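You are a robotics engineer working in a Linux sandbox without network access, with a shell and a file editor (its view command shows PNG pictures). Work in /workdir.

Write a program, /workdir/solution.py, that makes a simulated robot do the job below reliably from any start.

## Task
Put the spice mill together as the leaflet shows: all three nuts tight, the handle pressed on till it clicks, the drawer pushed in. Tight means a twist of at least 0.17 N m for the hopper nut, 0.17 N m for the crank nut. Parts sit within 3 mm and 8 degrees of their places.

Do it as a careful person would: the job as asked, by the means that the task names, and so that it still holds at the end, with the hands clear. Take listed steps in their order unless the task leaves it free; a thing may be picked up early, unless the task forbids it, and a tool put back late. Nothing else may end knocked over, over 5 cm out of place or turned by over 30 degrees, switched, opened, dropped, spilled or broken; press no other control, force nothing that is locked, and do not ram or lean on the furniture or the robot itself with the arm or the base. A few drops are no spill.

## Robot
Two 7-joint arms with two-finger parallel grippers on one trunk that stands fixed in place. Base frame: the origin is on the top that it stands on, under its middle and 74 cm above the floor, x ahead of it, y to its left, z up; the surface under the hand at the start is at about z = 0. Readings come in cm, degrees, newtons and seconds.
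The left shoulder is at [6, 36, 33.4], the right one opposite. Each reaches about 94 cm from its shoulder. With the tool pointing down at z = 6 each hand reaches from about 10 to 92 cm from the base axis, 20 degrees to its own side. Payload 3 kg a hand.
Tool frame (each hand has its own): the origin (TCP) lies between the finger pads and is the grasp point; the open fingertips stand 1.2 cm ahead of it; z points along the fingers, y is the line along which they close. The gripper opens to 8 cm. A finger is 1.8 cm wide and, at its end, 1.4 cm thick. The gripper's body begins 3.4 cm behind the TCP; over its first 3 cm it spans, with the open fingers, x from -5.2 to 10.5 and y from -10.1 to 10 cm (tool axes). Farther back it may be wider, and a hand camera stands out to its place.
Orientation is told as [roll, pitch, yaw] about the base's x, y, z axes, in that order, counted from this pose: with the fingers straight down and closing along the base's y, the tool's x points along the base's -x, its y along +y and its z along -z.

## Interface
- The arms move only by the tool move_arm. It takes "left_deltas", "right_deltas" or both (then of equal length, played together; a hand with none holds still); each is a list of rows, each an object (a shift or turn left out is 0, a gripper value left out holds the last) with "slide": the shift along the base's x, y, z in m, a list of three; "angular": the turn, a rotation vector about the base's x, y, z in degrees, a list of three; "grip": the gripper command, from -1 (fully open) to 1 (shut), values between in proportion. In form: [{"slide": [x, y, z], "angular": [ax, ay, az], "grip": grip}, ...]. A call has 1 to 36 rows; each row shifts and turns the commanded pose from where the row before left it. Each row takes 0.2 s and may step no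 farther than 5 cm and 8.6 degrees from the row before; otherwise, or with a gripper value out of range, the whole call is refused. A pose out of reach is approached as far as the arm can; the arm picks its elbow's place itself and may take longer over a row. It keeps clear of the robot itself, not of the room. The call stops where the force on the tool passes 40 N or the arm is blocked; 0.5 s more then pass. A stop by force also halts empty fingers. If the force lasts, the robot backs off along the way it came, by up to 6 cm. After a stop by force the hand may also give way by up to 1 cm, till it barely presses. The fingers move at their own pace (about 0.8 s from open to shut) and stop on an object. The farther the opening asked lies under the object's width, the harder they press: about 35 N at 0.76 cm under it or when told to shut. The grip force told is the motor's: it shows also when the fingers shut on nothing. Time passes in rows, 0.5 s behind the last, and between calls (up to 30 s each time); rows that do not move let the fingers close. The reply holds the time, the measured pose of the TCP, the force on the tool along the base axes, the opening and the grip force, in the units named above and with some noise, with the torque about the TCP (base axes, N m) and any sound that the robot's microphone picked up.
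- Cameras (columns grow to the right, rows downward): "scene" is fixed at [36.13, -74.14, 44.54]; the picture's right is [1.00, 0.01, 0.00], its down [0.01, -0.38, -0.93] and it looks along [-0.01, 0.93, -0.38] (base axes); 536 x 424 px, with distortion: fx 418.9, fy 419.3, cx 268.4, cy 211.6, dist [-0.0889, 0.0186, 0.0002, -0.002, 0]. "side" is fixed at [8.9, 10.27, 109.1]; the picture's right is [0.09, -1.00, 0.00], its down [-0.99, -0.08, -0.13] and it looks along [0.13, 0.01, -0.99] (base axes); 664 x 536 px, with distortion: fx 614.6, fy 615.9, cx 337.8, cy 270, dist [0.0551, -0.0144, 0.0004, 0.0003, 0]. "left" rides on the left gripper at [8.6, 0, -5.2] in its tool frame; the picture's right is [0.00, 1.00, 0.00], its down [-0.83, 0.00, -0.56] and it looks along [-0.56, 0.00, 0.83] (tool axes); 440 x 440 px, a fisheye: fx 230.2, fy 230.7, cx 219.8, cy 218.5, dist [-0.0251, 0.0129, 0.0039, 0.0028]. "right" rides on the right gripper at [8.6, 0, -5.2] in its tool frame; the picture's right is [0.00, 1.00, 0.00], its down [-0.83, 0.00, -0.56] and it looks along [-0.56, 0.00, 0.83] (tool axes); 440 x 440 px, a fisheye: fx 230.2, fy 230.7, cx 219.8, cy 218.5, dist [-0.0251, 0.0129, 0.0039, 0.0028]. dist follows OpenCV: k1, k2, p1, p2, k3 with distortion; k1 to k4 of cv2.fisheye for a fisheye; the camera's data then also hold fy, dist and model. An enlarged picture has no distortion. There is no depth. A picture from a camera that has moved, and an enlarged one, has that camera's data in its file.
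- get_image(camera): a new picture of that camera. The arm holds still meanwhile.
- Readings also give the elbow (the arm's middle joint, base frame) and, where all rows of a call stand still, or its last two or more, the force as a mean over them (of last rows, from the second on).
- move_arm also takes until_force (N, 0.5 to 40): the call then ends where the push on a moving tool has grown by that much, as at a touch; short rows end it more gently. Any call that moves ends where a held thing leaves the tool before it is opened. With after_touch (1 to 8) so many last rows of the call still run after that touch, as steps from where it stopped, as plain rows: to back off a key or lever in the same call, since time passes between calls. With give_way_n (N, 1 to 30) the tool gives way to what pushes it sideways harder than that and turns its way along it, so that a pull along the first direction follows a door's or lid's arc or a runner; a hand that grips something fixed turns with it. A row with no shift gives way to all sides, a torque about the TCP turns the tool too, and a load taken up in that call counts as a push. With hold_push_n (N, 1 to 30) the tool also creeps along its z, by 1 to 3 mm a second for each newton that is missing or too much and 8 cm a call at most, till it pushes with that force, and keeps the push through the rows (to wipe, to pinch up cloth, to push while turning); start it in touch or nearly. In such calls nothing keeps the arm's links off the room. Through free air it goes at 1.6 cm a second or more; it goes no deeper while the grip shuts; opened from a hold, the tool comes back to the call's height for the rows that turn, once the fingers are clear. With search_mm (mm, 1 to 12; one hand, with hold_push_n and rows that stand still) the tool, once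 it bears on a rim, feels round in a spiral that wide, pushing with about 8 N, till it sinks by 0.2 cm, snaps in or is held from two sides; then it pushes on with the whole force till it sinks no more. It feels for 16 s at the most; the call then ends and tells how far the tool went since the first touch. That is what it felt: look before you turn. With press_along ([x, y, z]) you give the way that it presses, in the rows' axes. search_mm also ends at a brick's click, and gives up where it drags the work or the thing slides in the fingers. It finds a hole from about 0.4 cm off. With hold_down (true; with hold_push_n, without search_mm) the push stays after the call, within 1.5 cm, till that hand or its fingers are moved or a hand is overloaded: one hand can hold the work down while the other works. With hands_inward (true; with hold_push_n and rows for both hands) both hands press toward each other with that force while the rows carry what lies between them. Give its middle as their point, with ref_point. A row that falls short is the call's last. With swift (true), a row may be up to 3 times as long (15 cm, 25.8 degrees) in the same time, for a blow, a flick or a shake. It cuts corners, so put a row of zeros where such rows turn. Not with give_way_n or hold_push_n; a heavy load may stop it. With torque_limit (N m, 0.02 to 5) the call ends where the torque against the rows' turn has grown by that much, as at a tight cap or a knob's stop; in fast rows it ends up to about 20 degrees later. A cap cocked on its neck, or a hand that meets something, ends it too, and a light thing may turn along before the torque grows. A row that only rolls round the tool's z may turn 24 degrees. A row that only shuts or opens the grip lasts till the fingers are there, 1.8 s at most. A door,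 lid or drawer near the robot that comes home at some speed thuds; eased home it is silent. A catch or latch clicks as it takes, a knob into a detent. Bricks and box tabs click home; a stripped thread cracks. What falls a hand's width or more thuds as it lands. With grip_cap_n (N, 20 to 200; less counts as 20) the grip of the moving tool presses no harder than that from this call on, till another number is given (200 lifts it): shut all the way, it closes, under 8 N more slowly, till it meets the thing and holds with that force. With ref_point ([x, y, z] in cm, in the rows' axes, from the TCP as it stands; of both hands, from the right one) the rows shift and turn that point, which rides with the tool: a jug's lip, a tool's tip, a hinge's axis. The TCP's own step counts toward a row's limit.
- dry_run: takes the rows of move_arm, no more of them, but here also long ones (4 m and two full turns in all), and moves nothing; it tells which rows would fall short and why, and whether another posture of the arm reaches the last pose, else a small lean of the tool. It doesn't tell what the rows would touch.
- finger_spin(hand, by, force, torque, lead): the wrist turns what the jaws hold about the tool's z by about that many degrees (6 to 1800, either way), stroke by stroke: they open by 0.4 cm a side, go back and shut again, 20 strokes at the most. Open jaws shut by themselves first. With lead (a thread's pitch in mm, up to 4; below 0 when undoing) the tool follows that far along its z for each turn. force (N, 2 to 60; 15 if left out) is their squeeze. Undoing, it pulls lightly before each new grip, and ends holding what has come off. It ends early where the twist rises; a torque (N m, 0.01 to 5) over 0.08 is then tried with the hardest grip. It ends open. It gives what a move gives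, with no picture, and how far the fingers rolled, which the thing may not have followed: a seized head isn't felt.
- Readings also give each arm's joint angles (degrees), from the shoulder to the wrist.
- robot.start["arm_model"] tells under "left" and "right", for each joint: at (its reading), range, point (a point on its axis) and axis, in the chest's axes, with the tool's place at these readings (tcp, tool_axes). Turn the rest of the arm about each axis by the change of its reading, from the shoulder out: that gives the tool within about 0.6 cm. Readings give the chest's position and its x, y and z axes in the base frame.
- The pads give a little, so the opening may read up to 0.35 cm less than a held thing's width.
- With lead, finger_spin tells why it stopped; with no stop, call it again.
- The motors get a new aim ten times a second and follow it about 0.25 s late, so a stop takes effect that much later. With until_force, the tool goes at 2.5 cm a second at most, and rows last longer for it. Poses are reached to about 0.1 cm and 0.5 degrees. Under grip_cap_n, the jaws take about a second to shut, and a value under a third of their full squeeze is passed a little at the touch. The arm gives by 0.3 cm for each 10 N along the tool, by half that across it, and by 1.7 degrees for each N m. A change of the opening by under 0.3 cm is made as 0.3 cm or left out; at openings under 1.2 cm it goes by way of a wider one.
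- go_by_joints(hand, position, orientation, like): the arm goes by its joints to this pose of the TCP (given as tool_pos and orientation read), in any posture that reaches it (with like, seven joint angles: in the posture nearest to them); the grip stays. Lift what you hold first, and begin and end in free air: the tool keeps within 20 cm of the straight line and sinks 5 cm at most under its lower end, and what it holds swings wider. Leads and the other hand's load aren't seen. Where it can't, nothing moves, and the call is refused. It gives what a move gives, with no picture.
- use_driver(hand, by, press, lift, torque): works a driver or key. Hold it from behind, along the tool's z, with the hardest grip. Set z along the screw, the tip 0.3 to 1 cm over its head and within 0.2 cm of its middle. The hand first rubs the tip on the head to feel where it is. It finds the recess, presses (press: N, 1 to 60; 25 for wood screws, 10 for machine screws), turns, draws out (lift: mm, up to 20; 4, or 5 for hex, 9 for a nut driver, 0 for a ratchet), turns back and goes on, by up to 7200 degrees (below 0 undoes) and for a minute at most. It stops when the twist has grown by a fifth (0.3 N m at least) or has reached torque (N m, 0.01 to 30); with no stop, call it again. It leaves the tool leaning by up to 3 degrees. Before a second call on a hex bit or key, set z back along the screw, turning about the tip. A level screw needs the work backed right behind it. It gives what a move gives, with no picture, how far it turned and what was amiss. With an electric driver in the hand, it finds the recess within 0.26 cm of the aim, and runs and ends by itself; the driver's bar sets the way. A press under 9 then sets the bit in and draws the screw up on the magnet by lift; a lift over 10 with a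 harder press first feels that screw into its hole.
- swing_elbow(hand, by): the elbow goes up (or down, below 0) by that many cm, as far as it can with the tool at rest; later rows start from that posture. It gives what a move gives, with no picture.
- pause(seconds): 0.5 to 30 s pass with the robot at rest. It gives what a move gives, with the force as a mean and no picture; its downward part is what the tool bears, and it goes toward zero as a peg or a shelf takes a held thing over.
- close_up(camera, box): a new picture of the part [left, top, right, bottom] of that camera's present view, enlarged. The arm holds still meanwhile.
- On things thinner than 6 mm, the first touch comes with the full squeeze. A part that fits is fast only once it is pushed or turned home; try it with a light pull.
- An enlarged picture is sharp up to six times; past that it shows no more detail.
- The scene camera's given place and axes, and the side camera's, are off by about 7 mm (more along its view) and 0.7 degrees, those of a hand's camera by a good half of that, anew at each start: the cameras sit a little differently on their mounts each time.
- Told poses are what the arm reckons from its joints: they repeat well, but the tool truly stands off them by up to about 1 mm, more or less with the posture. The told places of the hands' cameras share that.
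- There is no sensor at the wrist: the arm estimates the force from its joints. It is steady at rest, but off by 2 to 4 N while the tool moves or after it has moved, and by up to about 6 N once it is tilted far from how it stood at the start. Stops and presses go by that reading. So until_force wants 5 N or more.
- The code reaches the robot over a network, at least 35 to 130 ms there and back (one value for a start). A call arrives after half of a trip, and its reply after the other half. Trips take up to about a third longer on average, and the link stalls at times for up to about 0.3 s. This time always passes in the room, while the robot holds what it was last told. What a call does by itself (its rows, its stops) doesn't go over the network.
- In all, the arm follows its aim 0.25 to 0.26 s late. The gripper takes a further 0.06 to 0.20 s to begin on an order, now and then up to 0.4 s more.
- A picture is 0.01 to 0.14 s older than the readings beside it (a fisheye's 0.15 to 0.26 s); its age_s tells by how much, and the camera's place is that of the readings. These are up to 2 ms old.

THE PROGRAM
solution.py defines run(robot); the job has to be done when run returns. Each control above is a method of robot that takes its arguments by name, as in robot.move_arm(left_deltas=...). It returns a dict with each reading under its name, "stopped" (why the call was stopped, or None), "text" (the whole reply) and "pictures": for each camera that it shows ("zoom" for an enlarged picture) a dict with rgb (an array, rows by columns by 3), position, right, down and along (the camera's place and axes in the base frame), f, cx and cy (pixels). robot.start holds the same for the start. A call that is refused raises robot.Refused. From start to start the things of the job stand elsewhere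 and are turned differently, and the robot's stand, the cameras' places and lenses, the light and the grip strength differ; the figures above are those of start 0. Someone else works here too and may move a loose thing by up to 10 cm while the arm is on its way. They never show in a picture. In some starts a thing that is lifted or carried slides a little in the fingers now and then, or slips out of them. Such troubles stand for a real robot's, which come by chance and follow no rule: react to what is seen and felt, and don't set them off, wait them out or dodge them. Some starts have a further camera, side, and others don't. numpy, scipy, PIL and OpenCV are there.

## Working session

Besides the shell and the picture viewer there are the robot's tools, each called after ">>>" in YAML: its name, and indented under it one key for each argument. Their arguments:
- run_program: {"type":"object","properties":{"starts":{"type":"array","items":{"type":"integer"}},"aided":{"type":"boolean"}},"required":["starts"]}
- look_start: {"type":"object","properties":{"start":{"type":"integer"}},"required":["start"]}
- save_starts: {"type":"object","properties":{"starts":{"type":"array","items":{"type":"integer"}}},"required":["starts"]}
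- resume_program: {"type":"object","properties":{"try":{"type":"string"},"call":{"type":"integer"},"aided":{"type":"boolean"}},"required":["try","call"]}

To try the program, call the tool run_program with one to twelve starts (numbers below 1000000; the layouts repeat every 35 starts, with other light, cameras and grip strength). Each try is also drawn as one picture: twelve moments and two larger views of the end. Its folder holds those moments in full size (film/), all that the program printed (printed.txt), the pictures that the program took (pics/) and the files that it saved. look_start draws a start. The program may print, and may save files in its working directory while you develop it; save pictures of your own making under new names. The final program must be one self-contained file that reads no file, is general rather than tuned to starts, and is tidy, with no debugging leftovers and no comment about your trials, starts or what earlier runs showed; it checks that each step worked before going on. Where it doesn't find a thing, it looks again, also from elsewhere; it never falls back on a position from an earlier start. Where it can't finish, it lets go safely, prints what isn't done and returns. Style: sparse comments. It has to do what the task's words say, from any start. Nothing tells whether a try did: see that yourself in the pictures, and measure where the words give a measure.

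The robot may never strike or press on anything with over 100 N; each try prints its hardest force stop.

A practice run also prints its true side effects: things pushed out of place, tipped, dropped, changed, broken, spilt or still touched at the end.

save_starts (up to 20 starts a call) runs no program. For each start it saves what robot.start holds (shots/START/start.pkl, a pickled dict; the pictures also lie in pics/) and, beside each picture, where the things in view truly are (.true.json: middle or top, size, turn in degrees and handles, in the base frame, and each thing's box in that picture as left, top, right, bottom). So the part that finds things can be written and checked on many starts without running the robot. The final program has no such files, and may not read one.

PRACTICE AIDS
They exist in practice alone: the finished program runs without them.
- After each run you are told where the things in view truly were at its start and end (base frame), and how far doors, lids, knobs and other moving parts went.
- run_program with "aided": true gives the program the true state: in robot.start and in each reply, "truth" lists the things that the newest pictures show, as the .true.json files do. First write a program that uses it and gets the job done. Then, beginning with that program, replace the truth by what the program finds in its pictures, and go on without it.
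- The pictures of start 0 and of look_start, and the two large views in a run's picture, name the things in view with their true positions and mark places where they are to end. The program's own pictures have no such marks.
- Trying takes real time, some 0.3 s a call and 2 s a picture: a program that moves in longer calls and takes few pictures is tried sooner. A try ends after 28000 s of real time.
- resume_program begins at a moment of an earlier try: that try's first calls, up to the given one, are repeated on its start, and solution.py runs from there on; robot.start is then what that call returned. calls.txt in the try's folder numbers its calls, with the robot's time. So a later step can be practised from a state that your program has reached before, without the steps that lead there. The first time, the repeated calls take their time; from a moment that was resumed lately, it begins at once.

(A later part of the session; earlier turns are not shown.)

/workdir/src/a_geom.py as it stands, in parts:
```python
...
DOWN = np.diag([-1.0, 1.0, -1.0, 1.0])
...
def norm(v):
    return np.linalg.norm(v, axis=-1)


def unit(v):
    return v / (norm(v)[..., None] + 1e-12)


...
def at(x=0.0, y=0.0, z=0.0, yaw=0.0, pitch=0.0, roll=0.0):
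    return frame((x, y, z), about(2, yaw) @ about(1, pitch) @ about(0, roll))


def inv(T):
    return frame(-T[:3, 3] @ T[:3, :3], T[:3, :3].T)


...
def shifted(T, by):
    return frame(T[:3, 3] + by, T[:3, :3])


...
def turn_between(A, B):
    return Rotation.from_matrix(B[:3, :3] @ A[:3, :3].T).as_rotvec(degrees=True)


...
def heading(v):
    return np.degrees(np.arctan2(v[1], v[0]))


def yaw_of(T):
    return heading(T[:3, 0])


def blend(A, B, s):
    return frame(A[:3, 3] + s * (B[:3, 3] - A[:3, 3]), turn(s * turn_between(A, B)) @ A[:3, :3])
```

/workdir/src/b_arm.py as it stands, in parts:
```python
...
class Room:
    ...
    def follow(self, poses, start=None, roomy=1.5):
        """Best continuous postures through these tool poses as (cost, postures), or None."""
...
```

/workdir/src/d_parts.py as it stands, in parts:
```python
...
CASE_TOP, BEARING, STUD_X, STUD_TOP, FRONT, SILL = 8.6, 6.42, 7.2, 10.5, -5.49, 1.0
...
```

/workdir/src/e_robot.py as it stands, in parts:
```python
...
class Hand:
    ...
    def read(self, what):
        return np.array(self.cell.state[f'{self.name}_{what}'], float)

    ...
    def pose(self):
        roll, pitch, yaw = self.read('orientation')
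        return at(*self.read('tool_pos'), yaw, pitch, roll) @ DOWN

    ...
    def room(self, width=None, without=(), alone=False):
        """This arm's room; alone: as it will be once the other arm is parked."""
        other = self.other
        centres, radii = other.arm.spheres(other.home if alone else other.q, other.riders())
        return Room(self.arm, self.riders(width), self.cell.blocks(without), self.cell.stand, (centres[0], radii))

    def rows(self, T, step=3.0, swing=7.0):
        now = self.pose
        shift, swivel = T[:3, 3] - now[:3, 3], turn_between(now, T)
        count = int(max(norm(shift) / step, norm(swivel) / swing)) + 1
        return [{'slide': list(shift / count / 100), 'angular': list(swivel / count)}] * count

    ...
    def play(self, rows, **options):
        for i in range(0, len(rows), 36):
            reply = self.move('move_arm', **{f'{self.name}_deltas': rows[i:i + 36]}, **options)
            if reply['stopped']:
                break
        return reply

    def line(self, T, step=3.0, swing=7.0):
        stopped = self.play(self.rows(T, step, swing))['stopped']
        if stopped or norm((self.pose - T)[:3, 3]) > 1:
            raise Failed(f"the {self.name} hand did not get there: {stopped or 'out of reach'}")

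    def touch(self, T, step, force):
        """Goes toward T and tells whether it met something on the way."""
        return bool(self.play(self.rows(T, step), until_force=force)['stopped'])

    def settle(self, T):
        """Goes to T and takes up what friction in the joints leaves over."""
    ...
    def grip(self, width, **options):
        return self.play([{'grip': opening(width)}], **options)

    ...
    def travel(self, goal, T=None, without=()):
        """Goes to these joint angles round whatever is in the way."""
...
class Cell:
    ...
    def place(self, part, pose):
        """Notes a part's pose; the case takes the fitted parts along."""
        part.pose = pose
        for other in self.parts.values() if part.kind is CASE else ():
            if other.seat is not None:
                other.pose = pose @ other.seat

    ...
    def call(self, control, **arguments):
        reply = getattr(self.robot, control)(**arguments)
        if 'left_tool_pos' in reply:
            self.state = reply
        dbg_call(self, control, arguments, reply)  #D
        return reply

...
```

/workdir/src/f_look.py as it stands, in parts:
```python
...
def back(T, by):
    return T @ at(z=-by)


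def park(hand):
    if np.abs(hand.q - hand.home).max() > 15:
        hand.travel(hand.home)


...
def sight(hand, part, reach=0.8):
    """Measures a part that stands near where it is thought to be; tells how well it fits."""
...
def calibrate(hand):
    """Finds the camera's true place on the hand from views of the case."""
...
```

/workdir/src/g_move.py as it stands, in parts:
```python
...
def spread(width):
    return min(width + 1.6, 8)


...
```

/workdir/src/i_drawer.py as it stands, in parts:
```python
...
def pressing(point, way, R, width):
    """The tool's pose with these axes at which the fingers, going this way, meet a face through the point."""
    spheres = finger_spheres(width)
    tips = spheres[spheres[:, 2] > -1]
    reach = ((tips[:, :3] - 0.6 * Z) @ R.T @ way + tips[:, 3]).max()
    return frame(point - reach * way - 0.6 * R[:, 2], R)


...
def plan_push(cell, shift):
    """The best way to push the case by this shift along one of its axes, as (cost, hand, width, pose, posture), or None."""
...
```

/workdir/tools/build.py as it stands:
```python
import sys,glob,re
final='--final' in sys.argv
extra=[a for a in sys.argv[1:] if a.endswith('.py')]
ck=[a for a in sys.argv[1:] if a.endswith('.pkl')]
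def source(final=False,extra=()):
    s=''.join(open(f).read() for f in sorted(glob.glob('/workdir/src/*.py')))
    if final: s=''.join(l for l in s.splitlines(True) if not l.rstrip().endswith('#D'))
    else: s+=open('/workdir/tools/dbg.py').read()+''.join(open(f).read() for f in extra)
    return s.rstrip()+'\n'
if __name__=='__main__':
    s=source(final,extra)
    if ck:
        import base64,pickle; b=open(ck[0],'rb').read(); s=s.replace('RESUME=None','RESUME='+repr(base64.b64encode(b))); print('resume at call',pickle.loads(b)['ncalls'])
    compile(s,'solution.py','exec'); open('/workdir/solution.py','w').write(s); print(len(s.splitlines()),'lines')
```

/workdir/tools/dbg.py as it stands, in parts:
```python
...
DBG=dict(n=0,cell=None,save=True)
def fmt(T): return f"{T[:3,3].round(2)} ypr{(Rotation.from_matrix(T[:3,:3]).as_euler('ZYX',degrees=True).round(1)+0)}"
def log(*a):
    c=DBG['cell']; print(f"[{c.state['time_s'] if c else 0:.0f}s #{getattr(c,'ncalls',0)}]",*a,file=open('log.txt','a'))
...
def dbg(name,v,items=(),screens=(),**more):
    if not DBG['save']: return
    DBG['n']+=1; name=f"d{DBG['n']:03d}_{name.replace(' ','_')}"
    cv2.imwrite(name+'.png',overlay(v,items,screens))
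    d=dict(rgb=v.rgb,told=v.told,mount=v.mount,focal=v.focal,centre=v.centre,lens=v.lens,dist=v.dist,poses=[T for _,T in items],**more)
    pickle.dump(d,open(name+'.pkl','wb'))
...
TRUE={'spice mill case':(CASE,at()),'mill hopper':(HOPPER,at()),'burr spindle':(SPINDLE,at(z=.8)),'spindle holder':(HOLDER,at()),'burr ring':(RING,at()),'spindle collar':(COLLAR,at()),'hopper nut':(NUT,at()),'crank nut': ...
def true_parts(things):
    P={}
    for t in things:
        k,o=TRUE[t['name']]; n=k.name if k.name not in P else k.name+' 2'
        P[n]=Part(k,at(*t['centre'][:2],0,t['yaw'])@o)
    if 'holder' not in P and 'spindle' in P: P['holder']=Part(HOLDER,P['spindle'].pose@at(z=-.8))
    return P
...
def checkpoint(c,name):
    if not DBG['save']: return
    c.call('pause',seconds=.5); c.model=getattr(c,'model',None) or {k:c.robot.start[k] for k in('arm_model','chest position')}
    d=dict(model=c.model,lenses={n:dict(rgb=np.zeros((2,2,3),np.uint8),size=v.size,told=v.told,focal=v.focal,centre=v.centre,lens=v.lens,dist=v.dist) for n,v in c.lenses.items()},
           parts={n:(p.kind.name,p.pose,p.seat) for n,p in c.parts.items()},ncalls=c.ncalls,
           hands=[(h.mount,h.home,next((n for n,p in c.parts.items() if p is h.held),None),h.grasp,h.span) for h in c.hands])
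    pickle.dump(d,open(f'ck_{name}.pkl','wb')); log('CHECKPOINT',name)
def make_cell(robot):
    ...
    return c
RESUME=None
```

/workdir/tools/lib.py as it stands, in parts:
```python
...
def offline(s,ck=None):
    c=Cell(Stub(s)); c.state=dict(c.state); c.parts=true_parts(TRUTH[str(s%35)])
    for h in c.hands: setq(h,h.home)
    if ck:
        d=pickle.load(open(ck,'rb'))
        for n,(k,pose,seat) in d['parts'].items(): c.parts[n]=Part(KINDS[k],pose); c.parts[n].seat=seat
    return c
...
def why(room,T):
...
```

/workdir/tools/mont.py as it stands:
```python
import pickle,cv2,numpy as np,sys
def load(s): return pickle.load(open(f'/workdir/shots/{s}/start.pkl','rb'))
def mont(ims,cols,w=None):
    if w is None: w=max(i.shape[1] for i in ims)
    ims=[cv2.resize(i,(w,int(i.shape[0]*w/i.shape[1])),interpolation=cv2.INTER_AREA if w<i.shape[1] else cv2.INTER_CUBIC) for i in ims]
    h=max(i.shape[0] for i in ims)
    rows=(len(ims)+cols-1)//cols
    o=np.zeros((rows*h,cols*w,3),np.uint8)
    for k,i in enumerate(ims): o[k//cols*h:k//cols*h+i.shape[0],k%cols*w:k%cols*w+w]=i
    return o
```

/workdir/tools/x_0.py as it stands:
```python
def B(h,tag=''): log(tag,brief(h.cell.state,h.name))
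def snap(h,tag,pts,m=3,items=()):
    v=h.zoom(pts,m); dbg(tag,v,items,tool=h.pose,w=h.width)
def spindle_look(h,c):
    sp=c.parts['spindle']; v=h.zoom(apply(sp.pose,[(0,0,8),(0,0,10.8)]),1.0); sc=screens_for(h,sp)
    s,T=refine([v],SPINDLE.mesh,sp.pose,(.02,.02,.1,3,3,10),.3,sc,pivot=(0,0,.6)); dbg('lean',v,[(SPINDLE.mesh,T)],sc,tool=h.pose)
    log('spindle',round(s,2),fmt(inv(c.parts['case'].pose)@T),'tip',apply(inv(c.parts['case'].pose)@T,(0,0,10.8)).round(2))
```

```bash
cd /workdir/tools && (OMP_NUM_THREADS=1 python3 fake.py $(seq 0 2 34) > /tmp/f0.txt 2>&1 & OMP_NUM_THREADS=1 python3 fake.py $(seq 1 2 33) > /tmp/f1.txt 2>&1; wait); sort -n /tmp/f0.txt /tmp/f1.txt | cut -c1-260
```

```text
0 ok ['burr ring~4.07']  13s 2821deg
1 FAIL drawer pushed in: there is no room to work at the case ['shift:handle', 'push:[]']  24s 2674deg
2 FAIL drawer pushed in: there is no room to work at the case ['shift:hopper', 'shift:crank', 'push:[]']  33s 2568deg
3 FAIL second hopper nut tight: no way to turn the hopper nut []  5s 851deg
4 ok ['shift:hopper nut', 'shift:handle', 'shift:drawer']  34s 2997deg
5 ok ['shift:hopper nut', 'shift:handle']  27s 3669deg
6 FAIL drawer pushed in: no free path ['shift:hopper nut', 'shift:hopper nut', 'crank~5.23', 'drawer~4.9']  31s 3400deg
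7 ok ['shift:burr ring', 'shift:hopper nut', 'handle~4.51']  32s 3471deg
8 ok ['shift:hopper nut', 'shift:crank']  26s 2891deg
9 FAIL handle pressed on: the left hand did not get there: out of reach ['shift:hopper nut', 'shift:handle'] {'noIK'} 23s 2592deg
10 ok ['shift:crank', 'shift:crank nut', 'shift:handle']  32s 3485deg
11 FAIL drawer pushed in: there is no room to work at the case ['shift:crank', 'shift:handle', 'push:[]']  38s 2562deg
12 FAIL drawer pushed in: there is no room to work at the case ['hopper nut~4.19', 'shift:handle', 'push:[]']  58s 2818deg
13 ok ['shift:hopper nut']  27s 3411deg
14 FAIL drawer pushed in: no free path ['shift:hopper nut', 'shift:crank']  27s 2849deg
15 FAIL drawer pushed in: there is no room to work at the case ['shift:hopper nut', 'push:[]']  67s 2922deg
16 FAIL crank nut tight: no way to bring the crank nut to its place ['shift:crank']  18s 1450deg
17 FAIL drawer pushed in: there is no room to work at the case ['push:[]']  49s 2222deg
18 ok ['shift:crank nut']  24s 3188deg
19 ok ['shift:handle']  24s 2952deg
20 ok ['shift:crank']  22s 3112deg
21 ok ['shift:crank', 'shift:handle']  32s 3298deg
22 ok ['shift:drawer']  21s 3104deg
23 ok ['shift:hopper', 'shift:hopper nut', 'shift:crank nut', 'shift:handle']  49s 3375deg
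24 FAIL drawer pushed in: there is no room to work at the case ['burr ring~4.39', 'shift:handle', 'push:[]']  41s 2212deg
25 FAIL drawer pushed in: there is no room to work at the case ['shift:crank nut', 'push:[]']  45s 2759deg
26 ok ['burr ring~6.86', 'shift:hopper', 'shift:hopper nut', 'shift:collar']  41s 3739deg
27 ok ['shift:burr ring', 'shift:crank', 'handle~5.57']  23s 3256deg
28 ok ['shift:burr ring', 'shift:hopper nut']  27s 3782deg
29 FAIL second hopper nut tight: no way to turn the hopper nut ['hopper~6.01']  3s 954deg
30 FAIL drawer pushed in: there is no room to work at the case ['shift:crank', 'push:[]']  24s 2590deg
31 FAIL drawer pushed in: no free path ['shift:crank', 'shift:handle']  26s 3055deg
32 FAIL handle pressed on: no way to bring the handle to its place []  17s 2369deg
33 ok ['handle~7.95', 'shift:drawer']  19s 3545deg
34 FAIL drawer pushed in: there is no room to work at the case ['shift:crank nut', 'push:[]']  69s 2868deg
```

```bash
cd /workdir/tools && cat >> lib.py <<'E'
SEATS={'spindle':at(z=5.47),'burr ring':at(z=6.95),'hopper':at(z=8.6),'hopper nut':at(7.2,0,9.1),'hopper nut 2':at(-7.2,0,9.1),'collar':at(z=13.1),'crank':at(z=14.35),'crank nut':at(z=15.15),'handle':at(7.2,0,15.1)}
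def built(s,n=9):
    c=offline(s)
    for k in list(SEATS)[:n]: c.parts[k].seat=SEATS[k]
    c.place(c.case,c.case.pose); return c
def short(room,T):
    w=why(room,T).split(' ',1)
    if len(w)==1 or not w[1]: return w[0]
    items=[x for x in w[1].replace('blk','\nblk').replace('stand','\nstand').split('\n') if x]
    return min(items,key=lambda x:float(x.split(':')[-1])).strip()
E
cat > t_b.py <<'E'
from lib import *
for s in (15,1,30):
  c=built(s); print(s,fmt(c.case.pose),fmt(c.parts['leaflet'].pose),fmt(c.parts['holder'].pose))
  for shift in ((3,0,0),(-3,0,0),(0,3,0),(0,-3,0)):
    shift=np.array(shift,float); p=plan_push(c,shift); print(' ',shift,p and round(p[0],2))
    if not p:
      case=c.case.pose; way=case[:3,:3]@unit(shift); depth,width=(8.65,6.0) if shift[0] else (-FRONT,8.0)
      for tilt,yaw in itertools.product((0,15,30,45),(0,180)):
        R=(at(yaw=heading(-way))@at(pitch=tilt)@at(yaw=yaw)@DOWN)[:3,:3]; T=shifted(pressing(case[:3,3]-depth*way+6*Z,way,R,width),-.8*way)
        print('     ',tilt,yaw,[short(h.room(width,alone=True),T) for h in c.hands])
E
OMP_NUM_THREADS=1 python3 t_b.py | cut -c1-200
```

```text
15 [42.3  4.1  0. ] ypr[93.  0.  0.] [52.7   8.13  0.  ] ypr[-89.   0.   0.] [40.2 28.4  0. ] ypr[-70.   0.   0.]
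  [3. 0. 0.] None
      0 0 ['blk[3.6 3.6 2.2]:link6#41:-2.3', 'blk[3.6 3.6 2.2]:link6#41:-2.3']
      0 180 ['ok0.3', 'ok0.3']
      15 0 ['blk[3.6 3.6 2.2]:link6#41:-0.2', 'blk[3.6 3.6 2.2]:link6#41:-0.2']
      15 180 ['ok0.7', 'ok0.7']
      30 0 ['ok0.7', 'ok0.7']
      30 180 ['stand[ 2.5  2.5 40. ]:link3:-1.6', 'ok0.7']
      45 0 ['ok0.7', 'ok0.7']
      45 180 ['stand[ 2.5  2.5 40. ]:link3:-1.0', 'ok0.7']
  [-3.  0.  0.] None
      0 0 ['blk[3.6 3.6 2.2]:link6#41:-2.3', 'blk[3.6 3.6 2.2]:link6#41:-2.3']
      0 180 ['blk[4.6 0.9 0.4]:link6#39:-2.2', 'blk[4.6 0.9 0.4]:link6#39:-2.2']
      15 0 ['blk[1.3 1.3 1.8]:link6#40:-2.4', 'blk[1.3 1.3 1.8]:link6#40:-2.4']
      15 180 ['blk[1.3 1.3 1.8]:link6#39:-1.7', 'blk[1.3 1.3 1.8]:link6#39:-1.7']
      30 0 ['blk[1.3 1.3 1.8]:link6#41:-2.0', 'blk[1.3 1.3 1.8]:link6#41:-2.0']
      30 180 ['ok0.6', 'stand[ 2.5  2.5 40. ]:link3:-1.1']
      45 0 ['blk[1.3 1.3 1.8]:link6#41:-1.8', 'blk[1.3 1.3 1.8]:link6#41:-1.8']
      45 180 ['ok0.5', 'noIK']
  [0. 3. 0.] None
      0 0 ['blk[3.6 3.6 2.2]:link6#41:-2.3', 'blk[3.6 3.6 2.2]:link6#41:-2.3']
      0 180 ['blk[3.6 3.6 2.2]:link6#39:-1.3', 'blk[3.6 3.6 2.2]:link6#39:-1.3']
      15 0 ['blk[4.6 0.9 0.4]:link6#41:-2.2', 'blk[4.6 0.9 0.4]:link6#41:-2.2']
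      15 180 ['blk[21.5 16.6  1.4]:link6#41:-2.6', 'blk[21.5 16.6  1.4]:link6#41:-2.6']
      30 0 ['blk[1.2 1.2 1. ]:link6#41:-0.5', 'blk[1.2 1.2 1. ]:link6#41:-0.5']
      30 180 ['blk[21.5 16.6  1.4]:link6#41:-1.9', 'blk[21.5 16.6  1.4]:link6#41:-1.9']
      45 0 ['blk[21.5 16.6  1.4]:link6#17:-3.4', 'blk[21.5 16.6  1.4]:link6#17:-3.4']
      45 180 ['blk[21.5 16.6  1.4]:link6#17:-3.4', 'blk[21.5 16.6  1.4]:link6#17:-3.4']
  [ 0. -3.  0.] None
      0 0 ['blk[3.6 3.6 2.2]:link6#41:-2.3', 'blk[3.6 3.6 2.2]:link6#41:-2.3']
      0 180 ['blk[3.6 3.6 2.2]:link6#39:-1.3', 'blk[3.6 3.6 2.2]:link6#39:-1.3']
      15 0 ['blk[4.6 0.9 0.4]:link6#41:-2.2', 'blk[4.6 0.9 0.4]:link6#41:-2.2']
      15 180 ['ok0.6', 'ok0.6']
      30 0 ['blk[1.2 1.2 1. ]:link6#41:-0.5', 'blk[1.2 1.2 1. ]:link6#41:-0.5']
      30 180 ['ok0.8', 'ok0.8']
      45 0 ['ok0.8', 'ok0.8']
      45 180 ['ok0.5', 'ok0.8']
1 [23.2  7.5  0. ] ypr[-50.   0.   0.] [54.5   8.17  0.  ] ypr[-91.   0.   0.] [42.9 13.8  0. ] ypr[-77.   0.   0.]
  [3. 0. 0.] None
      0 0 ['blk[3.6 3.6 2.2]:link6#41:-2.3', 'blk[3.6 3.6 2.2]:link6#41:-2.3']
      0 180 ['ok0.3', 'ok0.3']
      15 0 ['blk[3.6 3.6 2.2]:link6#41:-0.2', 'blk[3.6 3.6 2.2]:link6#41:-0.2']
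      15 180 ['-0.5', 'stand[ 2.5  2.5 40. ]:link3:-6.4']
      30 0 ['noIK', 'stand[ 6.5  6.5 14. ]:link6:-0.7']
      30 180 ['noIK', 'stand[ 2.5  2.5 40. ]:link3:-2.9']
      45 0 ['noIK', 'stand[ 6.5  6.5 14. ]:link6:-4.8']
      45 180 ['noIK', 'stand[ 6.5  6.5 14. ]:link6:-4.8']
  [-3.  0.  0.] None
      0 0 ['blk[3.6 3.6 2.2]:link6#41:-2.3', 'blk[3.6 3.6 2.2]:link6#41:-2.3']
      0 180 ['blk[4.6 0.9 0.4]:link6#39:-2.2', 'blk[4.6 0.9 0.4]:link6#39:-2.2']
      15 0 ['blk[1.3 1.3 1.8]:link6#40:-2.4', 'blk[1.3 1.3 1.8]:link6#40:-2.4']
      15 180 ['blk[1.3 1.3 1.8]:link6#39:-1.7', 'blk[1.3 1.3 1.8]:link6#39:-1.7']
      30 0 ['blk[1.3 1.3 1.8]:link6#41:-2.0', 'blk[1.3 1.3 1.8]:link6#41:-2.0']
      30 180 ['ok0.6', 'ok0.6']
      45 0 ['blk[1.3 1.3 1.8]:link6#41:-1.8', 'blk[1.3 1.3 1.8]:link6#41:-1.8']
      45 180 ['blk[0.9 1.  0.9]:link6#41:-0.5', 'blk[0.9 1.  0.9]:link6#41:-0.5']
  [0. 3. 0.] None
      0 0 ['blk[3.6 3.6 2.2]:link6#41:-2.3', 'blk[3.6 3.6 2.2]:link6#41:-2.3']
      0 180 ['blk[3.6 3.6 2.2]:link6#39:-1.3', 'blk[3.6 3.6 2.2]:link6#39:-1.3']
      15 0 ['blk[4.6 0.9 0.4]:link6#41:-2.2', 'blk[4.6 0.9 0.4]:link6#41:-2.2']
      15 180 ['stand[11.   3.2  2.2]:link6:-1.0', 'stand[11.   3.2  2.2]:link6:-1.0']
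      30 0 ['stand[11.   3.2  2.2]:link6:-1.1', 'stand[11.   3.2  2.2]:link6:-1.1']
      30 180 ['stand[ 2.5  2.5 40. ]:link4:-3.8', 'stand[11.   3.2  2.2]:link6:-1.1']
      45 0 ['stand[11.   3.2  2.2]:link6:-2.5', 'stand[11.   3.2  2.2]:link6:-2.5']
      45 180 ['stand[ 2.5  2.5 40. ]:link4:-5.9', 'stand[11.   3.2  2.2]:link6:-2.5']
  [ 0. -3.  0.] None
      0 0 ['blk[3.6 3.6 2.2]:link6#41:-2.3', 'blk[3.6 3.6 2.2]:link6#41:-2.3']
      0 180 ['blk[3.6 3.6 2.2]:link6#39:-1.3', 'blk[3.6 3.6 2.2]:link6#39:-1.3']
      15 0 ['blk[4.6 0.9 0.4]:link6#41:-2.2', 'blk[4.6 0.9 0.4]:link6#41:-2.2']
      15 180 ['ok0.6', 'ok0.6']
      30 0 ['blk[1.2 1.2 1. ]:link6#41:-0.5', 'blk[1.2 1.2 1. ]:link6#41:-0.5']
      30 180 ['ok0.8', 'ok0.8']
      45 0 ['ok0.8', 'ok0.8']
      45 180 ['ok0.8', 'ok0.8']
30 [18.8 14.7  0. ] ypr[166.   0.   0.] [54.3 22.7  0. ] ypr[-90.   0.   0.] [27.6 35.1  0. ] ypr[-84.   0.   0.]
  [3. 0. 0.] None
      0 0 ['blk[3.6 3.6 2.2]:link6#41:-2.3', 'blk[3.6 3.6 2.2]:link6#41:-2.3']
      0 180 ['ok0.3', 'ok0.3']
      15 0 ['blk[3.6 3.6 2.2]:link6#41:-0.2', 'blk[3.6 3.6 2.2]:link6#41:-0.2']
      15 180 ['ok0.7', 'ok0.7']
      30 0 ['ok0.7', 'ok0.7']
      30 180 ['ok0.7', 'ok0.7']
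      45 0 ['ok0.7', 'ok0.7']
      45 180 ['blk[4.2 4.7 1.6]:link6#41:-0.5', 'blk[4.2 4.7 1.6]:link6#41:-0.5']
  [-3.  0.  0.] None
      0 0 ['blk[3.6 3.6 2.2]:link6#41:-2.3', 'blk[3.6 3.6 2.2]:link6#41:-2.3']
      0 180 ['blk[4.6 0.9 0.4]:link6#39:-2.2', 'blk[4.6 0.9 0.4]:link6#39:-2.2']
      15 0 ['blk[1.3 1.3 1.8]:link6#40:-2.4', 'blk[1.3 1.3 1.8]:link6#40:-2.4']
      15 180 ['stand[13.5 10.   7.5]:link6:-2.4', 'stand[13.5 10.   7.5]:link6:-2.4']
      30 0 ['stand[13.5 10.   7.5]:link6:-3.1', 'stand[13.5 10.   7.5]:link6:-3.1']
      30 180 ['stand[13.5 10.   7.5]:link6:-3.1', 'stand[13.5 10.   7.5]:link6:-3.1']
      45 0 ['stand[13.5 10.   7.5]:link6:-3.5', 'stand[13.5 10.   7.5]:link6:-3.5']
      45 180 ['stand[13.5 10.   7.5]:link6:-3.5', 'stand[13.5 10.   7.5]:link6:-3.5']
  [0. 3. 0.] None
      0 0 ['blk[3.6 3.6 2.2]:link6#41:-2.3', 'blk[3.6 3.6 2.2]:link6#41:-2.3']
      0 180 ['blk[3.6 3.6 2.2]:link6#39:-1.3', 'blk[3.6 3.6 2.2]:link6#39:-1.3']
      15 0 ['blk[4.6 0.9 0.4]:link6#41:-2.2', 'blk[4.6 0.9 0.4]:link6#41:-2.2']
      15 180 ['stand[13.5 10.   7.5]:link6:-0.7', 'stand[13.5 10.   7.5]:link6:-0.7']
      30 0 ['stand[13.5 10.   7.5]:link6:-1.9', 'stand[13.5 10.   7.5]:link6:-1.9']
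      30 180 ['stand[13.5 10.   7.5]:link6:-1.9', 'stand[13.5 10.   7.5]:link6:-1.9']
      45 0 ['blk[150.  50.  75.]:link3#8:-4.3', 'stand[13.5 10.   7.5]:link6:-2.6']
      45 180 ['stand[13.5 10.   7.5]:link6:-2.6', 'stand[13.5 10.   7.5]:link6:-2.6']
  [ 0. -3.  0.] None
      0 0 ['blk[3.6 3.6 2.2]:link6#41:-2.3', 'blk[3.6 3.6 2.2]:link6#41:-2.3']
      0 180 ['blk[3.6 3.6 2.2]:link6#39:-1.3', 'blk[3.6 3.6 2.2]:link6#39:-1.3']
      15 0 ['blk[4.6 0.9 0.4]:link6#41:-2.2', 'blk[4.6 0.9 0.4]:link6#41:-2.2']
      15 180 ['ok0.4', 'ok0.4']
      30 0 ['stand[11.   3.2  2.2]:link6:-1.8', 'stand[11.   3.2  2.2]:link6:-1.8']
      30 180 ['stand[11.   3.2  2.2]:link6:-1.8', 'stand[11.   3.2  2.2]:link6:-1.8']
      45 0 ['stand[11.   3.2  2.2]:link6:-3.5', 'stand[11.   3.2  2.2]:link6:-3.5']
      45 180 ['stand[11.   3.2  2.2]:link6:-3.5', 'stand[11.   3.2  2.2]:link6:-3.5']
```

```bash
cd /workdir && python3 - <<'E'
f='/workdir/tools/dbg.py'
s=open(f).read()
s=s.replace("RESUME=None","""def layout_truth(robot):
    th=robot.start['truth']; th=th['things'] if isinstance(th,dict) else th
    def d(L): return sum(min(norm(np.array(t['centre'])-u['centre']) for u in L if u['name']==t['name']) for t in th if t['name'] in TRUE)
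    k=min(LAYOUTS,key=lambda k:d(LAYOUTS[k])); log('layout',k,round(d(LAYOUTS[k]),1)); return LAYOUTS[k]
LAYOUTS=None
RESUME=None""")
open(f,'w').write(s)
f='/workdir/tools/build.py'
s=open(f).read()
s=s.replace("    if ck:\n","    import json; s=s.replace('LAYOUTS=None','LAYOUTS='+repr({k:[{a:t[a] for a in('name','centre','yaw')} for t in v] for k,v in json.load(open('/workdir/truth_all.json')).items()}))\n    if ck:\n")
open(f,'w').write(s)
E
cat > tools/x_2.py <<'E'
def tc(c,tag):
    c.call('get_image',camera='scene'); t=[t for t in DBG['truth'] if t['name']=='spice mill case'][0]
    log(tag,'TRUE',t['centre'],t['yaw'],t['tilt'],'thought',fmt(c.case.pose))
def run(robot):
    c=make_cell(robot); c.parts=true_parts(layout_truth(robot)); case=c.case
    for h in c.hands: park(h)
    h=c.hands[0]; calibrate(h); checkpoint(c,'cal')
    for holds,width in (([at(0,3.72,8.4),at(0,3.72,8.4,180),at(0,-3.72,8.4),at(0,-3.72,8.4,180)],3.53),([at(5.4,0,8.4,90),at(5.4,0,8.4,270),at(-5.4,0,8.4,90),at(-5.4,0,8.4,270)],6.5)):
        room=h.room(spread(width),(case,))
        plans=[(room.follow([back(case.pose@G@DOWN,6),case.pose@G@DOWN,case.pose@at(yaw=70)@G@DOWN]),G@DOWN) for G in holds]
        plan,G=min((p for p in plans if p[0]),key=lambda p:p[0][0])
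        h.grip(spread(width)); h.travel(plan[1][0],back(case.pose@G,6)); sight(h,case); T=case.pose@G
        h.line(back(T,3)); h.touch(T,.4,10); h.settle(T); h.grip(0); B(h,'grip'); tc(c,'gripped')
        C0=case.pose; G=inv(C0)@h.pose
        h.play(h.rows(shifted(h.pose,.5*Z),.1)+[{}]*3); B(h,'up'); tc(c,'up')
        h.play(h.rows(C0@G,.1)+[{}]*3); B(h,'down')
        for goal in (at(4,0),at(4,-4),at(0,0),at(yaw=35),at(yaw=70)) if width<5 else (at(4,0),at(4,-4),at(0,0),at(yaw=-35)):
            A,Bb=h.pose@inv(G),C0@goal; n=int(max(norm((A-Bb)[:3,3])/.4,norm(turn_between(A,Bb))/2))+1
            Ts=[blend(A,Bb,i/n)@G for i in range(n+1)]
            h.play([{'slide':list((b-a)[:3,3]/100),'angular':list(turn_between(a,b))} for a,b in zip(Ts,Ts[1:])]+[{}]*2); B(h,'moved')
            c.place(case,h.pose@inv(G)); tc(c,'goal '+fmt(Bb))
        h.grip(spread(width)); h.line(back(h.pose,6),1); tc(c,'released'); case.pose=at(*case.pose[:2,3],0,yaw_of(case.pose)); sight(h,case,2); tc(c,'sighted')
    park(h)
E
python3 tools/build.py tools/x_0.py tools/x_2.py
```

```text
1953 lines
```

>>> run_program:
  starts: [20]
  aided: true

```text
start 20: the program ran to its end; ended at 90 s after 68 calls; force stops 3, the hardest at 40 N; side effects: none; picture: runs/028_start20/film.png
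truly, at the start (base frame, cm): spice mill case middle [38.9, -9.4, 5.3], turned -143.0 degrees; burr spindle middle [31.8, 13.2, 6.2], turned -71.0 degrees; burr ring middle [51.5, 30.3, 1.2], turned 28.0 degrees; mill hopper middle [27.5, 31.2, 2.3], turned 82.0 degrees; spindle collar middle [21.2, 7.3, 0.6], turned -127.0 degrees; mill crank middle [21.4, -35.5, 1.2], turned -13.0 degrees; mill drawer middle [31.5, -49.3, 1.9], turned 68.0 degrees; hopper nut middle [19.4, -19.4, 0.7], turned -162.0 degrees; hopper nut middle [18.0, -3.6, 0.7], turned -36.0 degrees; crank nut middle [31.3, -33.1, 1.0], turned -154.0 degrees; crank handle middle [22.3, -28.3, 1.3], turned -5.0 degrees; mill leaflet middle [63.3, -5.3, 13.3], turned -92.0 degrees
truly, at the end (base frame, cm): spice mill case middle [38.2, -8.7, 5.3], turned -115.0 degrees; burr spindle middle [31.8, 13.2, 6.2], turned -71.0 degrees; burr ring middle [51.5, 30.3, 1.2], turned 28.0 degrees; mill hopper middle [27.5, 31.2, 2.3], turned 82.0 degrees; spindle collar middle [21.2, 7.3, 0.6], turned -127.0 degrees; mill crank middle [21.4, -35.5, 1.2], turned -13.0 degrees; mill drawer middle [31.5, -49.3, 1.9], turned 68.0 degrees; hopper nut middle [19.4, -19.4, 0.7], turned -162.0 degrees; hopper nut middle [18.0, -3.6, 0.7], turned -36.0 degrees; crank nut middle [31.3, -33.1, 1.0], turned -154.0 degrees; crank handle middle [22.3, -28.3, 1.3], turned -5.0 degrees
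```

```bash
cd /workdir && cut -c1-220 runs/028*/log.txt
```

```text
[0s #0] layout 20 0.0
[16s #11] calibrated left [ 0.326 -0.058 -0.269 -0.031 -0.579  0.154 -0.008  0.096 -0.162] 0.87
[17s #12] CHECKPOINT cal
[21s #15] sight case 0.85 0.74 [39.02 -9.42  0.01] ypr[-143.    0.    0.] moved [-0.07 -0.01  0.01] ypr[0.2 0.  0. ]
[26s #19] grip pos[41.26, -12.37, 8.42] o[0.1, -0.3, -142.4] F[-0.3, -0.4, 1.7] M[0.02, 0.06, 0.44] w3.55 g38.4
[26s #20] gripped TRUE [38.9, -9.4, 5.3] -143.0 0 thought [39.02 -9.42  0.01] ypr[-143.    0.    0.]
[29s #21] up pos[41.23, -12.38, 8.43] o[0.1, -0.5, -142.6] F[2.2, -1.7, -8.2] M[-0.27, 0.14, 0.38] w3.55 g37.8
[29s #22] up TRUE [38.9, -9.4, 5.3] -143.0 0 thought [39.02 -9.42  0.01] ypr[-143.    0.    0.]
[30s #23] down pos[41.23, -12.38, 8.43] o[0.1, -0.3, -142.6] F[1.9, -1.8, -8.5] M[-0.22, 0.33, 0.34] w3.55 g38.4
[33s #24] moved pos[38.38, -14.5, 8.57] o[-0.1, 0.1, -143.5] F[7.6, 4.9, -5.5] M[0.0, 0.51, -0.37] w3.55 g37.7
[33s #25] goal [ 35.82 -11.83   0.01] ypr[-143.    0.    0.] TRUE [36.1, -11.5, 5.3] -144.0 0 thought [ 36.22 -11.45   0.17] ypr[-144.1    0.4   -0.2]
[36s #26] moved pos[35.64, -11.93, 8.64] o[0.2, -0.3, -141.8] F[8.9, -7.2, -2.2] M[0.4, 0.26, 0.07] w3.51 g37.4
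[36s #27] goal [33.41 -8.64  0.01] ypr[-143.    0.    0.] TRUE [33.3, -9.0, 5.3] -142.0 0 thought [33.37 -9.02  0.22] ypr[-142.4    0.     0.1]
[38s #28] move_arm says ['stopped in row 6 (left hand): the force on the tool passed its limit at 40 N (the readings are from after the stop); the commanded pose is now the measured one']
[38s #28] moved pos[36.35, -12.03, 8.58] o[-0.1, -0.4, -141.7] F[-0.6, 0.9, 1.7] M[-0.01, 0.17, 0.01] w3.51 g37.4
[38s #29] goal [39.02 -9.42  0.01] ypr[-143.    0.    0.] TRUE [34.0, -9.1, 5.3] -142.0 0 thought [34.04 -9.1   0.18] ypr[-142.3   -0.1   -0.2]
[40s #30] move_arm says ['stopped in row 6 (left hand): the force on the tool passed its limit at 40 N (the readings are from after the stop); the commanded pose is now the measured one']
[40s #30] moved pos[37.43, -11.92, 8.54] o[-0.1, -0.3, -134.3] F[-1.3, 0.1, 1.2] M[0.22, 0.17, 0.02] w3.55 g39.0
[40s #31] goal [39.02 -9.42  0.01] ypr[-108.    0.    0.] TRUE [34.7, -9.3, 5.3] -137.0 0 thought [34.77 -9.3   0.14] ypr[-134.9    0.    -0.2]
[47s #32] moved pos[42.38, -8.39, 8.58] o[0.2, 0.0, -74.1] F[-2.4, -1.8, 4.4] M[-0.19, 0.81, -1.15] w3.86 g39.0
[47s #33] goal [39.02 -9.42  0.01] ypr[-73.   0.   0.] TRUE [38.5, -9.3, 5.3] -90.0 0 thought [38.82 -9.34  0.16] ypr[-74.7   0.3   0.1]
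[50s #36] released TRUE [38.5, -9.3, 5.3] -90.0 0 thought [38.82 -9.34  0.16] ypr[-74.7   0.3   0.1]
[50s #37] sight case 0.83 0.45 [38.49 -9.3   0.01] ypr[-90.1   0.    0. ] moved [-0.12 -0.3   0.01] ypr[-15.4   0.    0. ]
[50s #38] sighted TRUE [38.5, -9.3, 5.3] -90.0 0 thought [38.49 -9.3   0.01] ypr[-90.1   0.    0. ]
[55s #41] sight case 0.78 0.69 [38.51 -9.4  -0.01] ypr[-89.9   0.    0. ] moved [ 0.1   0.01 -0.02] ypr[0.2 0.  0. ]
[64s #49] grip pos[38.58, -14.77, 8.35] o[-0.1, -0.1, -179.8] F[0.7, 2.7, 3.0] M[0.04, 0.12, 0.01] w6.55 g39.1
[64s #50] gripped TRUE [38.5, -9.3, 5.3] -90.0 0 thought [38.51 -9.4  -0.01] ypr[-89.9   0.    0. ]
[66s #51] up pos[38.58, -14.78, 8.36] o[-0.1, -0.2, -179.7] F[2.3, 2.0, -11.1] M[-0.19, 0.3, -0.08] w6.55 g38.6
[66s #52] up TRUE [38.5, -9.4, 5.3] -90.0 0 thought [38.51 -9.4  -0.01] ypr[-89.9   0.    0. ]
[67s #53] down pos[38.58, -14.8, 8.37] o[0.0, -0.2, -179.7] F[0.0, 2.1, -11.0] M[0.12, 0.06, 0.04] w6.55 g38.7
[70s #54] moved pos[38.64, -18.73, 8.63] o[-0.1, 0.2, 179.8] F[-0.1, 8.9, -7.5] M[-0.4, 0.27, -0.01] w6.55 g39.1
[70s #55] goal [ 38.52 -13.4   -0.01] ypr[-89.9   0.    0. ] TRUE [38.6, -13.3, 5.3] -90.0 0 thought [ 38.65 -13.36   0.27] ypr[-90.3   0.    0.3]
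[74s #56] moved pos[34.91, -18.98, 8.68] o[0.0, 0.4, 178.7] F[9.5, -0.9, -3.2] M[0.62, 0.12, -0.69] w6.63 g38.4
[74s #57] goal [ 34.52 -13.41  -0.01] ypr[-89.9   0.    0. ] TRUE [35.5, -13.6, 5.3] -94.0 0 thought [ 35.05 -13.63   0.31] ypr[-91.4  -0.1   0.5]
[77s #58] moved pos[37.81, -15.31, 8.66] o[0.0, -0.4, -178.0] F[-4.8, -10.7, 1.8] M[0.72, 0.06, 0.44] w6.55 g38.8
[77s #59] goal [38.51 -9.4  -0.01] ypr[-89.9   0.    0. ] TRUE [37.5, -9.9, 5.3] -88.0 0 thought [37.53 -9.96  0.29] ypr[-88.1  -0.1  -0.3]
[82s #60] moved pos[35.93, -13.6, 8.6] o[0.6, 0.0, 147.8] F[-2.7, -7.6, 10.4] M[0.49, -0.05, 1.72] w6.86 g39.0
[82s #61] goal [38.51 -9.4  -0.01] ypr[-124.9    0.     0. ] TRUE [38.2, -8.7, 5.3] -114.0 0 thought [38.7  -9.12  0.17] ypr[-122.3   -0.7    0.1]
[83s #62] move_arm says ['stopped in row 1 (left hand): the force on the tool passed its limit at 40 N (the readings are from after the stop); the commanded pose is now the measured one']
[85s #64] released TRUE [38.2, -8.7, 5.3] -115.0 0 thought [38.7  -9.12  0.17] ypr[-122.3   -0.7    0.1]
[85s #65] sight case 0.82 0.58 [38.27 -8.77  0.01] ypr[-114.8    0.     0. ] moved [-0.07 -0.56  0.01] ypr[7.4 0.  0. ]
[85s #66] sighted TRUE [38.2, -8.7, 5.3] -115.0 0 thought [38.27 -8.77  0.01] ypr[-114.8    0.     0. ]
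```

```bash
cd /workdir && cat > tools/x_2.py <<'E'
def tc(c,tag):
    c.call('get_image',camera='scene'); t=[t for t in DBG['truth'] if t['name']=='spice mill case'][0]
    log(tag,'TRUE',t['centre'],t['yaw'],t['tilt'],t['foot_top_z'],'thought',fmt(c.case.pose))
def run(robot):
    c=make_cell(robot); case=c.case; h=c.hands[0]
    for holds,width in (([at(0,3.72,8.4),at(0,3.72,8.4,180),at(0,-3.72,8.4),at(0,-3.72,8.4,180)],3.53),([at(5.4,0,8.4,90),at(5.4,0,8.4,270),at(-5.4,0,8.4,90),at(-5.4,0,8.4,270)],6.5)):
        room=h.room(spread(width),(case,))
        plans=[(room.follow([back(case.pose@G@DOWN,6),case.pose@G@DOWN,case.pose@at(yaw=70)@G@DOWN]),G@DOWN) for G in holds]
        plan,G=min((p for p in plans if p[0]),key=lambda p:p[0][0])
        h.grip(spread(width)); h.travel(plan[1][0],back(case.pose@G,6)); sight(h,case); T=case.pose@G
        h.line(back(T,3)); h.touch(T,.4,10); h.settle(T); h.grip(0); B(h,'grip'); tc(c,'gripped')
        C0=case.pose; G=inv(C0)@h.pose
        for i in range(2): h.play([{'slide':[0,0,.001]}]*5+[{}]*3); B(h,'up'); tc(c,'up')
        A=C0
        for goal in (at(4,0),at(4,-4),at(0,0),at(yaw=70),at(-2,-5,yaw=110)) if width<5 else (at(4,0),at(4,-4),at(0,0),at(yaw=-35)):
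            Bb=C0@goal; n=int(max(norm((A-Bb)[:3,3])/.5,norm(turn_between(A,Bb))/3))+1
            Ts=[blend(A,Bb,i/n)@G for i in range(n+1)]; A=Bb
            h.play([{'slide':list((b-a)[:3,3]/100),'angular':list(turn_between(a,b))} for a,b in zip(Ts,Ts[1:])]+[{}]*2); B(h,'moved')
            c.place(case,h.pose@inv(G)); tc(c,'goal '+fmt(Bb))
        h.play([{'slide':[0,0,-.001]}]*10); B(h,'down')
        h.grip(spread(width)); h.line(back(h.pose,6),1); tc(c,'released'); case.pose=at(*case.pose[:2,3],0,yaw_of(case.pose)); sight(h,case,2); tc(c,'sighted')
    park(h)
E
python3 tools/build.py tools/x_0.py tools/x_2.py runs/028_start20/ck_cal.pkl
```

```text
resume at call 12
1952 lines
```

>>> resume_program:
  try: "028_start20"
  call: 12
  aided: true

```text
start 20: the program crashed; ended at 56 s after 27 calls; force stops 0; side effects: none; picture: runs/029_start20/film.png
truly, at the start (base frame, cm): spice mill case middle [38.9, -9.4, 5.3], turned -143.0 degrees; burr spindle middle [31.8, 13.2, 6.2], turned -71.0 degrees; burr ring middle [51.5, 30.3, 1.2], turned 28.0 degrees; mill hopper middle [27.5, 31.2, 2.3], turned 82.0 degrees; spindle collar middle [21.2, 7.3, 0.6], turned -127.0 degrees; mill crank middle [21.4, -35.5, 1.2], turned -13.0 degrees; mill drawer middle [31.5, -49.3, 1.9], turned 68.0 degrees; hopper nut middle [19.4, -19.4, 0.7], turned -162.0 degrees; hopper nut middle [18.0, -3.6, 0.7], turned -36.0 degrees; crank nut middle [31.3, -33.1, 1.0], turned -154.0 degrees; crank handle middle [22.3, -28.3, 1.3], turned -5.0 degrees; mill leaflet middle [63.3, -5.3, 13.3], turned -92.0 degrees
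truly, at the end (base frame, cm): spice mill case middle [40.1, -8.0, 5.3], turned -119.0 degrees; burr spindle middle [31.8, 13.2, 6.2], turned -71.0 degrees; burr ring middle [51.5, 30.3, 1.2], turned 28.0 degrees; mill hopper middle [27.5, 31.2, 2.3], turned 82.0 degrees; spindle collar middle [21.2, 7.3, 0.6], turned -127.0 degrees; mill crank middle [21.4, -35.5, 1.2], turned -13.0 degrees; mill drawer middle [31.5, -49.3, 1.9], turned 68.0 degrees; hopper nut middle [19.4, -19.4, 0.7], turned -162.0 degrees; hopper nut middle [18.0, -3.6, 0.7], turned -36.0 degrees; crank nut middle [31.3, -33.1, 1.0], turned -154.0 degrees; crank handle middle [22.3, -28.3, 1.3], turned -5.0 degrees; spindle holder middle [31.8, 13.2, 0.9], turned -71.0 degrees; mill leaflet middle [63.3, -5.3, 13.3], turned -92.0 degrees
Traceback (most recent call last):
  File "solution.py", line 1951, in run
    h.grip(spread(width)); h.line(back(h.pose,6),1); tc(c,'released'); case.pose=at(*case.pose[:2,3],0,yaw_of(case.pose)); sight(h,case,2); tc(c,'sighted')
                           ~~~~~~^^^^^^^^^^^^^^^^^^
  File "solution.py", line 840, in line
    raise Failed(f"the {self.name} hand did not get there: {stopped or 'out of reach'}")
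<run_path>.Failed: the left hand did not get there: out of reach
```

```bash
cd /workdir && cut -c1-200 runs/029*/log.txt
```

```text
[21s #15] sight case 0.86 0.75 [39.06 -9.43  0.01] ypr[-143.3    0.     0. ] moved [-0.1   0.02  0.01] ypr[-0.1  0.   0. ]
[28s #21] grip pos[41.22, -12.39, 8.39] o[0.0, 0.1, -142.6] F[0.4, -0.7, -0.5] M[0.07, 0.02, 0.45] w3.55 g39.5
[28s #22] gripped TRUE [38.9, -9.4, 5.3] -143.0 0 [0.0, 10.5] thought [39.06 -9.43  0.01] ypr[-143.3    0.     0. ]
[30s #23] up pos[41.19, -12.38, 8.4] o[-0.1, 0.0, -142.8] F[1.1, -3.9, -11.6] M[-0.31, 0.18, 0.34] w3.55 g38.8
[30s #24] up TRUE [38.9, -9.4, 5.3] -143.0 0 [0.0, 10.5] thought [39.06 -9.43  0.01] ypr[-143.3    0.     0. ]
[32s #25] up pos[41.26, -12.37, 8.81] o[0.8, 0.1, -143.3] F[1.3, 1.3, -20.0] M[-0.42, -0.15, 0.04] w3.55 g39.5
[32s #26] up TRUE [39.0, -9.5, 5.5] -143.0 2 [0.0, 10.9] thought [39.06 -9.43  0.01] ypr[-143.3    0.     0. ]
[35s #27] moved pos[38.1, -14.84, 9.46] o[0.7, 0.1, -143.4] F[3.0, 0.4, -16.3] M[-0.28, 0.09, -0.17] w3.59 g39.2
[35s #28] goal [ 35.85 -11.82   0.01] ypr[-143.3    0.     0. ] TRUE [36.0, -12.0, 5.7] -144.0 5 [0.0, 11.5] thought [ 36.04 -11.93   1.04] ypr[-144.1    0.     0.7]
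[38s #29] moved pos[35.71, -11.8, 9.71] o[0.8, -0.1, -143.3] F[4.0, -4.2, -11.4] M[-0.17, 0.04, -0.04] w3.59 g39.2
[38s #30] goal [33.46 -8.61  0.01] ypr[-143.3    0.     0. ] TRUE [33.6, -9.1, 5.8] -144.0 5 [0.0, 11.7] thought [33.63 -8.92  1.28] ypr[-144.    -0.2    0.8]
[41s #31] moved pos[41.29, -12.44, 9.47] o[0.3, 0.0, -142.8] F[-0.6, -1.7, -13.8] M[-0.11, 0.01, 0.35] w3.55 g38.7
[41s #32] goal [39.06 -9.43  0.01] ypr[-143.3    0.     0. ] TRUE [39.1, -9.6, 5.5] -142.0 2 [0.0, 11.0] thought [39.15 -9.51  1.07] ypr[-143.5   -0.1    0.3]
[45s #33] move_arm says ['stopped in row 15 (left hand): the held thing left the tool; the commanded pose is now the measured one']
[45s #33] moved pos[42.84, -10.44, 9.89] o[0.5, -0.6, -100.8] F[-1.1, -0.6, 1.3] M[0.16, -0.17, -0.02] w0.0 g26.7
[45s #34] goal [39.06 -9.43  0.01] ypr[-73.3   0.    0. ] TRUE [39.0, -9.4, 5.3] -112.0 0 [0.0, 10.5] thought [39.3  -9.79  1.48] ypr[-101.5   -0.7    0.5]
[49s #35] moved pos[40.01, -3.19, 9.89] o[0.4, -0.4, -60.7] F[-0.1, -0.7, 2.5] M[0.11, 0.0, 0.06] w0.0 g26.0
[49s #36] goal [37.67 -4.22  0.01] ypr[-33.3   0.    0. ] TRUE [39.0, -9.4, 5.3] -112.0 0 [0.0, 10.5] thought [36.86 -4.95  1.48] ypr[-61.4  -0.5   0.4]
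[52s #37] down pos[40.08, -3.28, 9.85] o[0.5, -0.4, -60.7] F[-2.4, 5.2, 24.2] M[0.23, 0.24, 0.04] w0.0 g26.5
```

```bash
cd /workdir && cat > tools/x_2.py <<'E'
def tc(c,tag):
    c.call('get_image',camera='scene'); t=[t for t in DBG['truth'] if t['name']=='spice mill case'][0]
    log(tag,'TRUE',t['centre'],t['yaw'],t['tilt'],t['foot_top_z'],'thought',fmt(c.case.pose))
def run(robot):
    c=make_cell(robot); case=c.case; h=c.hands[0]
    for width in (0,1.3):
        room=h.room(0,(case,)); holds=[at(0,0,8.45,y) for y in range(30,360,60)]
        plans=[(room.follow([back(case.pose@G@DOWN,6),case.pose@G@DOWN]),G@DOWN) for G in holds]
        plan,G=min((p for p in plans if p[0]),key=lambda p:p[0][0])
        h.grip(0); h.travel(plan[1][0],back(case.pose@G,6)); sight(h,case); T=case.pose@G
        h.line(back(T,3)); h.touch(T,.4,10); h.settle(T); h.grip(width); B(h,'grip'); tc(c,'gripped')
        C0=case.pose; A=C0
        for goal in (at(4,0),at(4,-4),at(0,0),at(0,-9),at(0,0),at(-4,-4),at(3,-4),at(0,0)):
            Bb=C0@goal; n=int(norm((A-Bb)[:3,3])/.4)+1
            h.play([{'slide':list((Bb-A)[:3,3]/100/n)}]*n); A=Bb; B(h,'moved')
            c.place(case,h.pose@inv(G)); tc(c,'goal '+fmt(Bb))
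        h.grip(0); h.play(h.rows(back(h.pose,6),1)); tc(c,'released'); case.pose=at(*case.pose[:2,3],0,yaw_of(case.pose)); sight(h,case,3); tc(c,'sighted')
    park(h)
E
python3 tools/build.py tools/x_0.py tools/x_2.py runs/028_start20/ck_cal.pkl
```

```text
resume at call 12
1948 lines
```

>>> resume_program:
  try: "028_start20"
  call: 12
  aided: true

```text
start 20: the program ran to its end; ended at 102 s after 60 calls; force stops 4, the hardest at 40 N; side effects: none; picture: runs/030_start20/film.png
truly, at the start (base frame, cm): spice mill case middle [38.9, -9.4, 5.3], turned -143.0 degrees; burr spindle middle [31.8, 13.2, 6.2], turned -71.0 degrees; burr ring middle [51.5, 30.3, 1.2], turned 28.0 degrees; mill hopper middle [27.5, 31.2, 2.3], turned 82.0 degrees; spindle collar middle [21.2, 7.3, 0.6], turned -127.0 degrees; mill crank middle [21.4, -35.5, 1.2], turned -13.0 degrees; mill drawer middle [31.5, -49.3, 1.9], turned 68.0 degrees; hopper nut middle [19.4, -19.4, 0.7], turned -162.0 degrees; hopper nut middle [18.0, -3.6, 0.7], turned -36.0 degrees; crank nut middle [31.3, -33.1, 1.0], turned -154.0 degrees; crank handle middle [22.3, -28.3, 1.3], turned -5.0 degrees; mill leaflet middle [63.3, -5.3, 13.3], turned -92.0 degrees
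truly, at the end (base frame, cm): spice mill case middle [23.6, -3.1, 5.3], turned -136.0 degrees; burr spindle middle [32.4, 14.3, 6.2], turned -63.0 degrees; burr ring middle [51.5, 30.3, 1.2], turned 28.0 degrees; mill hopper middle [27.5, 31.2, 2.3], turned 82.0 degrees; spindle collar middle [21.2, 7.3, 0.6], turned -127.0 degrees; mill crank middle [21.4, -35.5, 1.2], turned -13.0 degrees; mill drawer middle [31.5, -49.3, 1.9], turned 68.0 degrees; hopper nut middle [19.4, -19.4, 0.7], turned -162.0 degrees; hopper nut middle [14.8, -0.1, 0.7], turned -29.0 degrees; crank nut middle [31.3, -33.1, 1.0], turned -154.0 degrees; crank handle middle [22.3, -28.3, 1.3], turned -5.0 degrees
```

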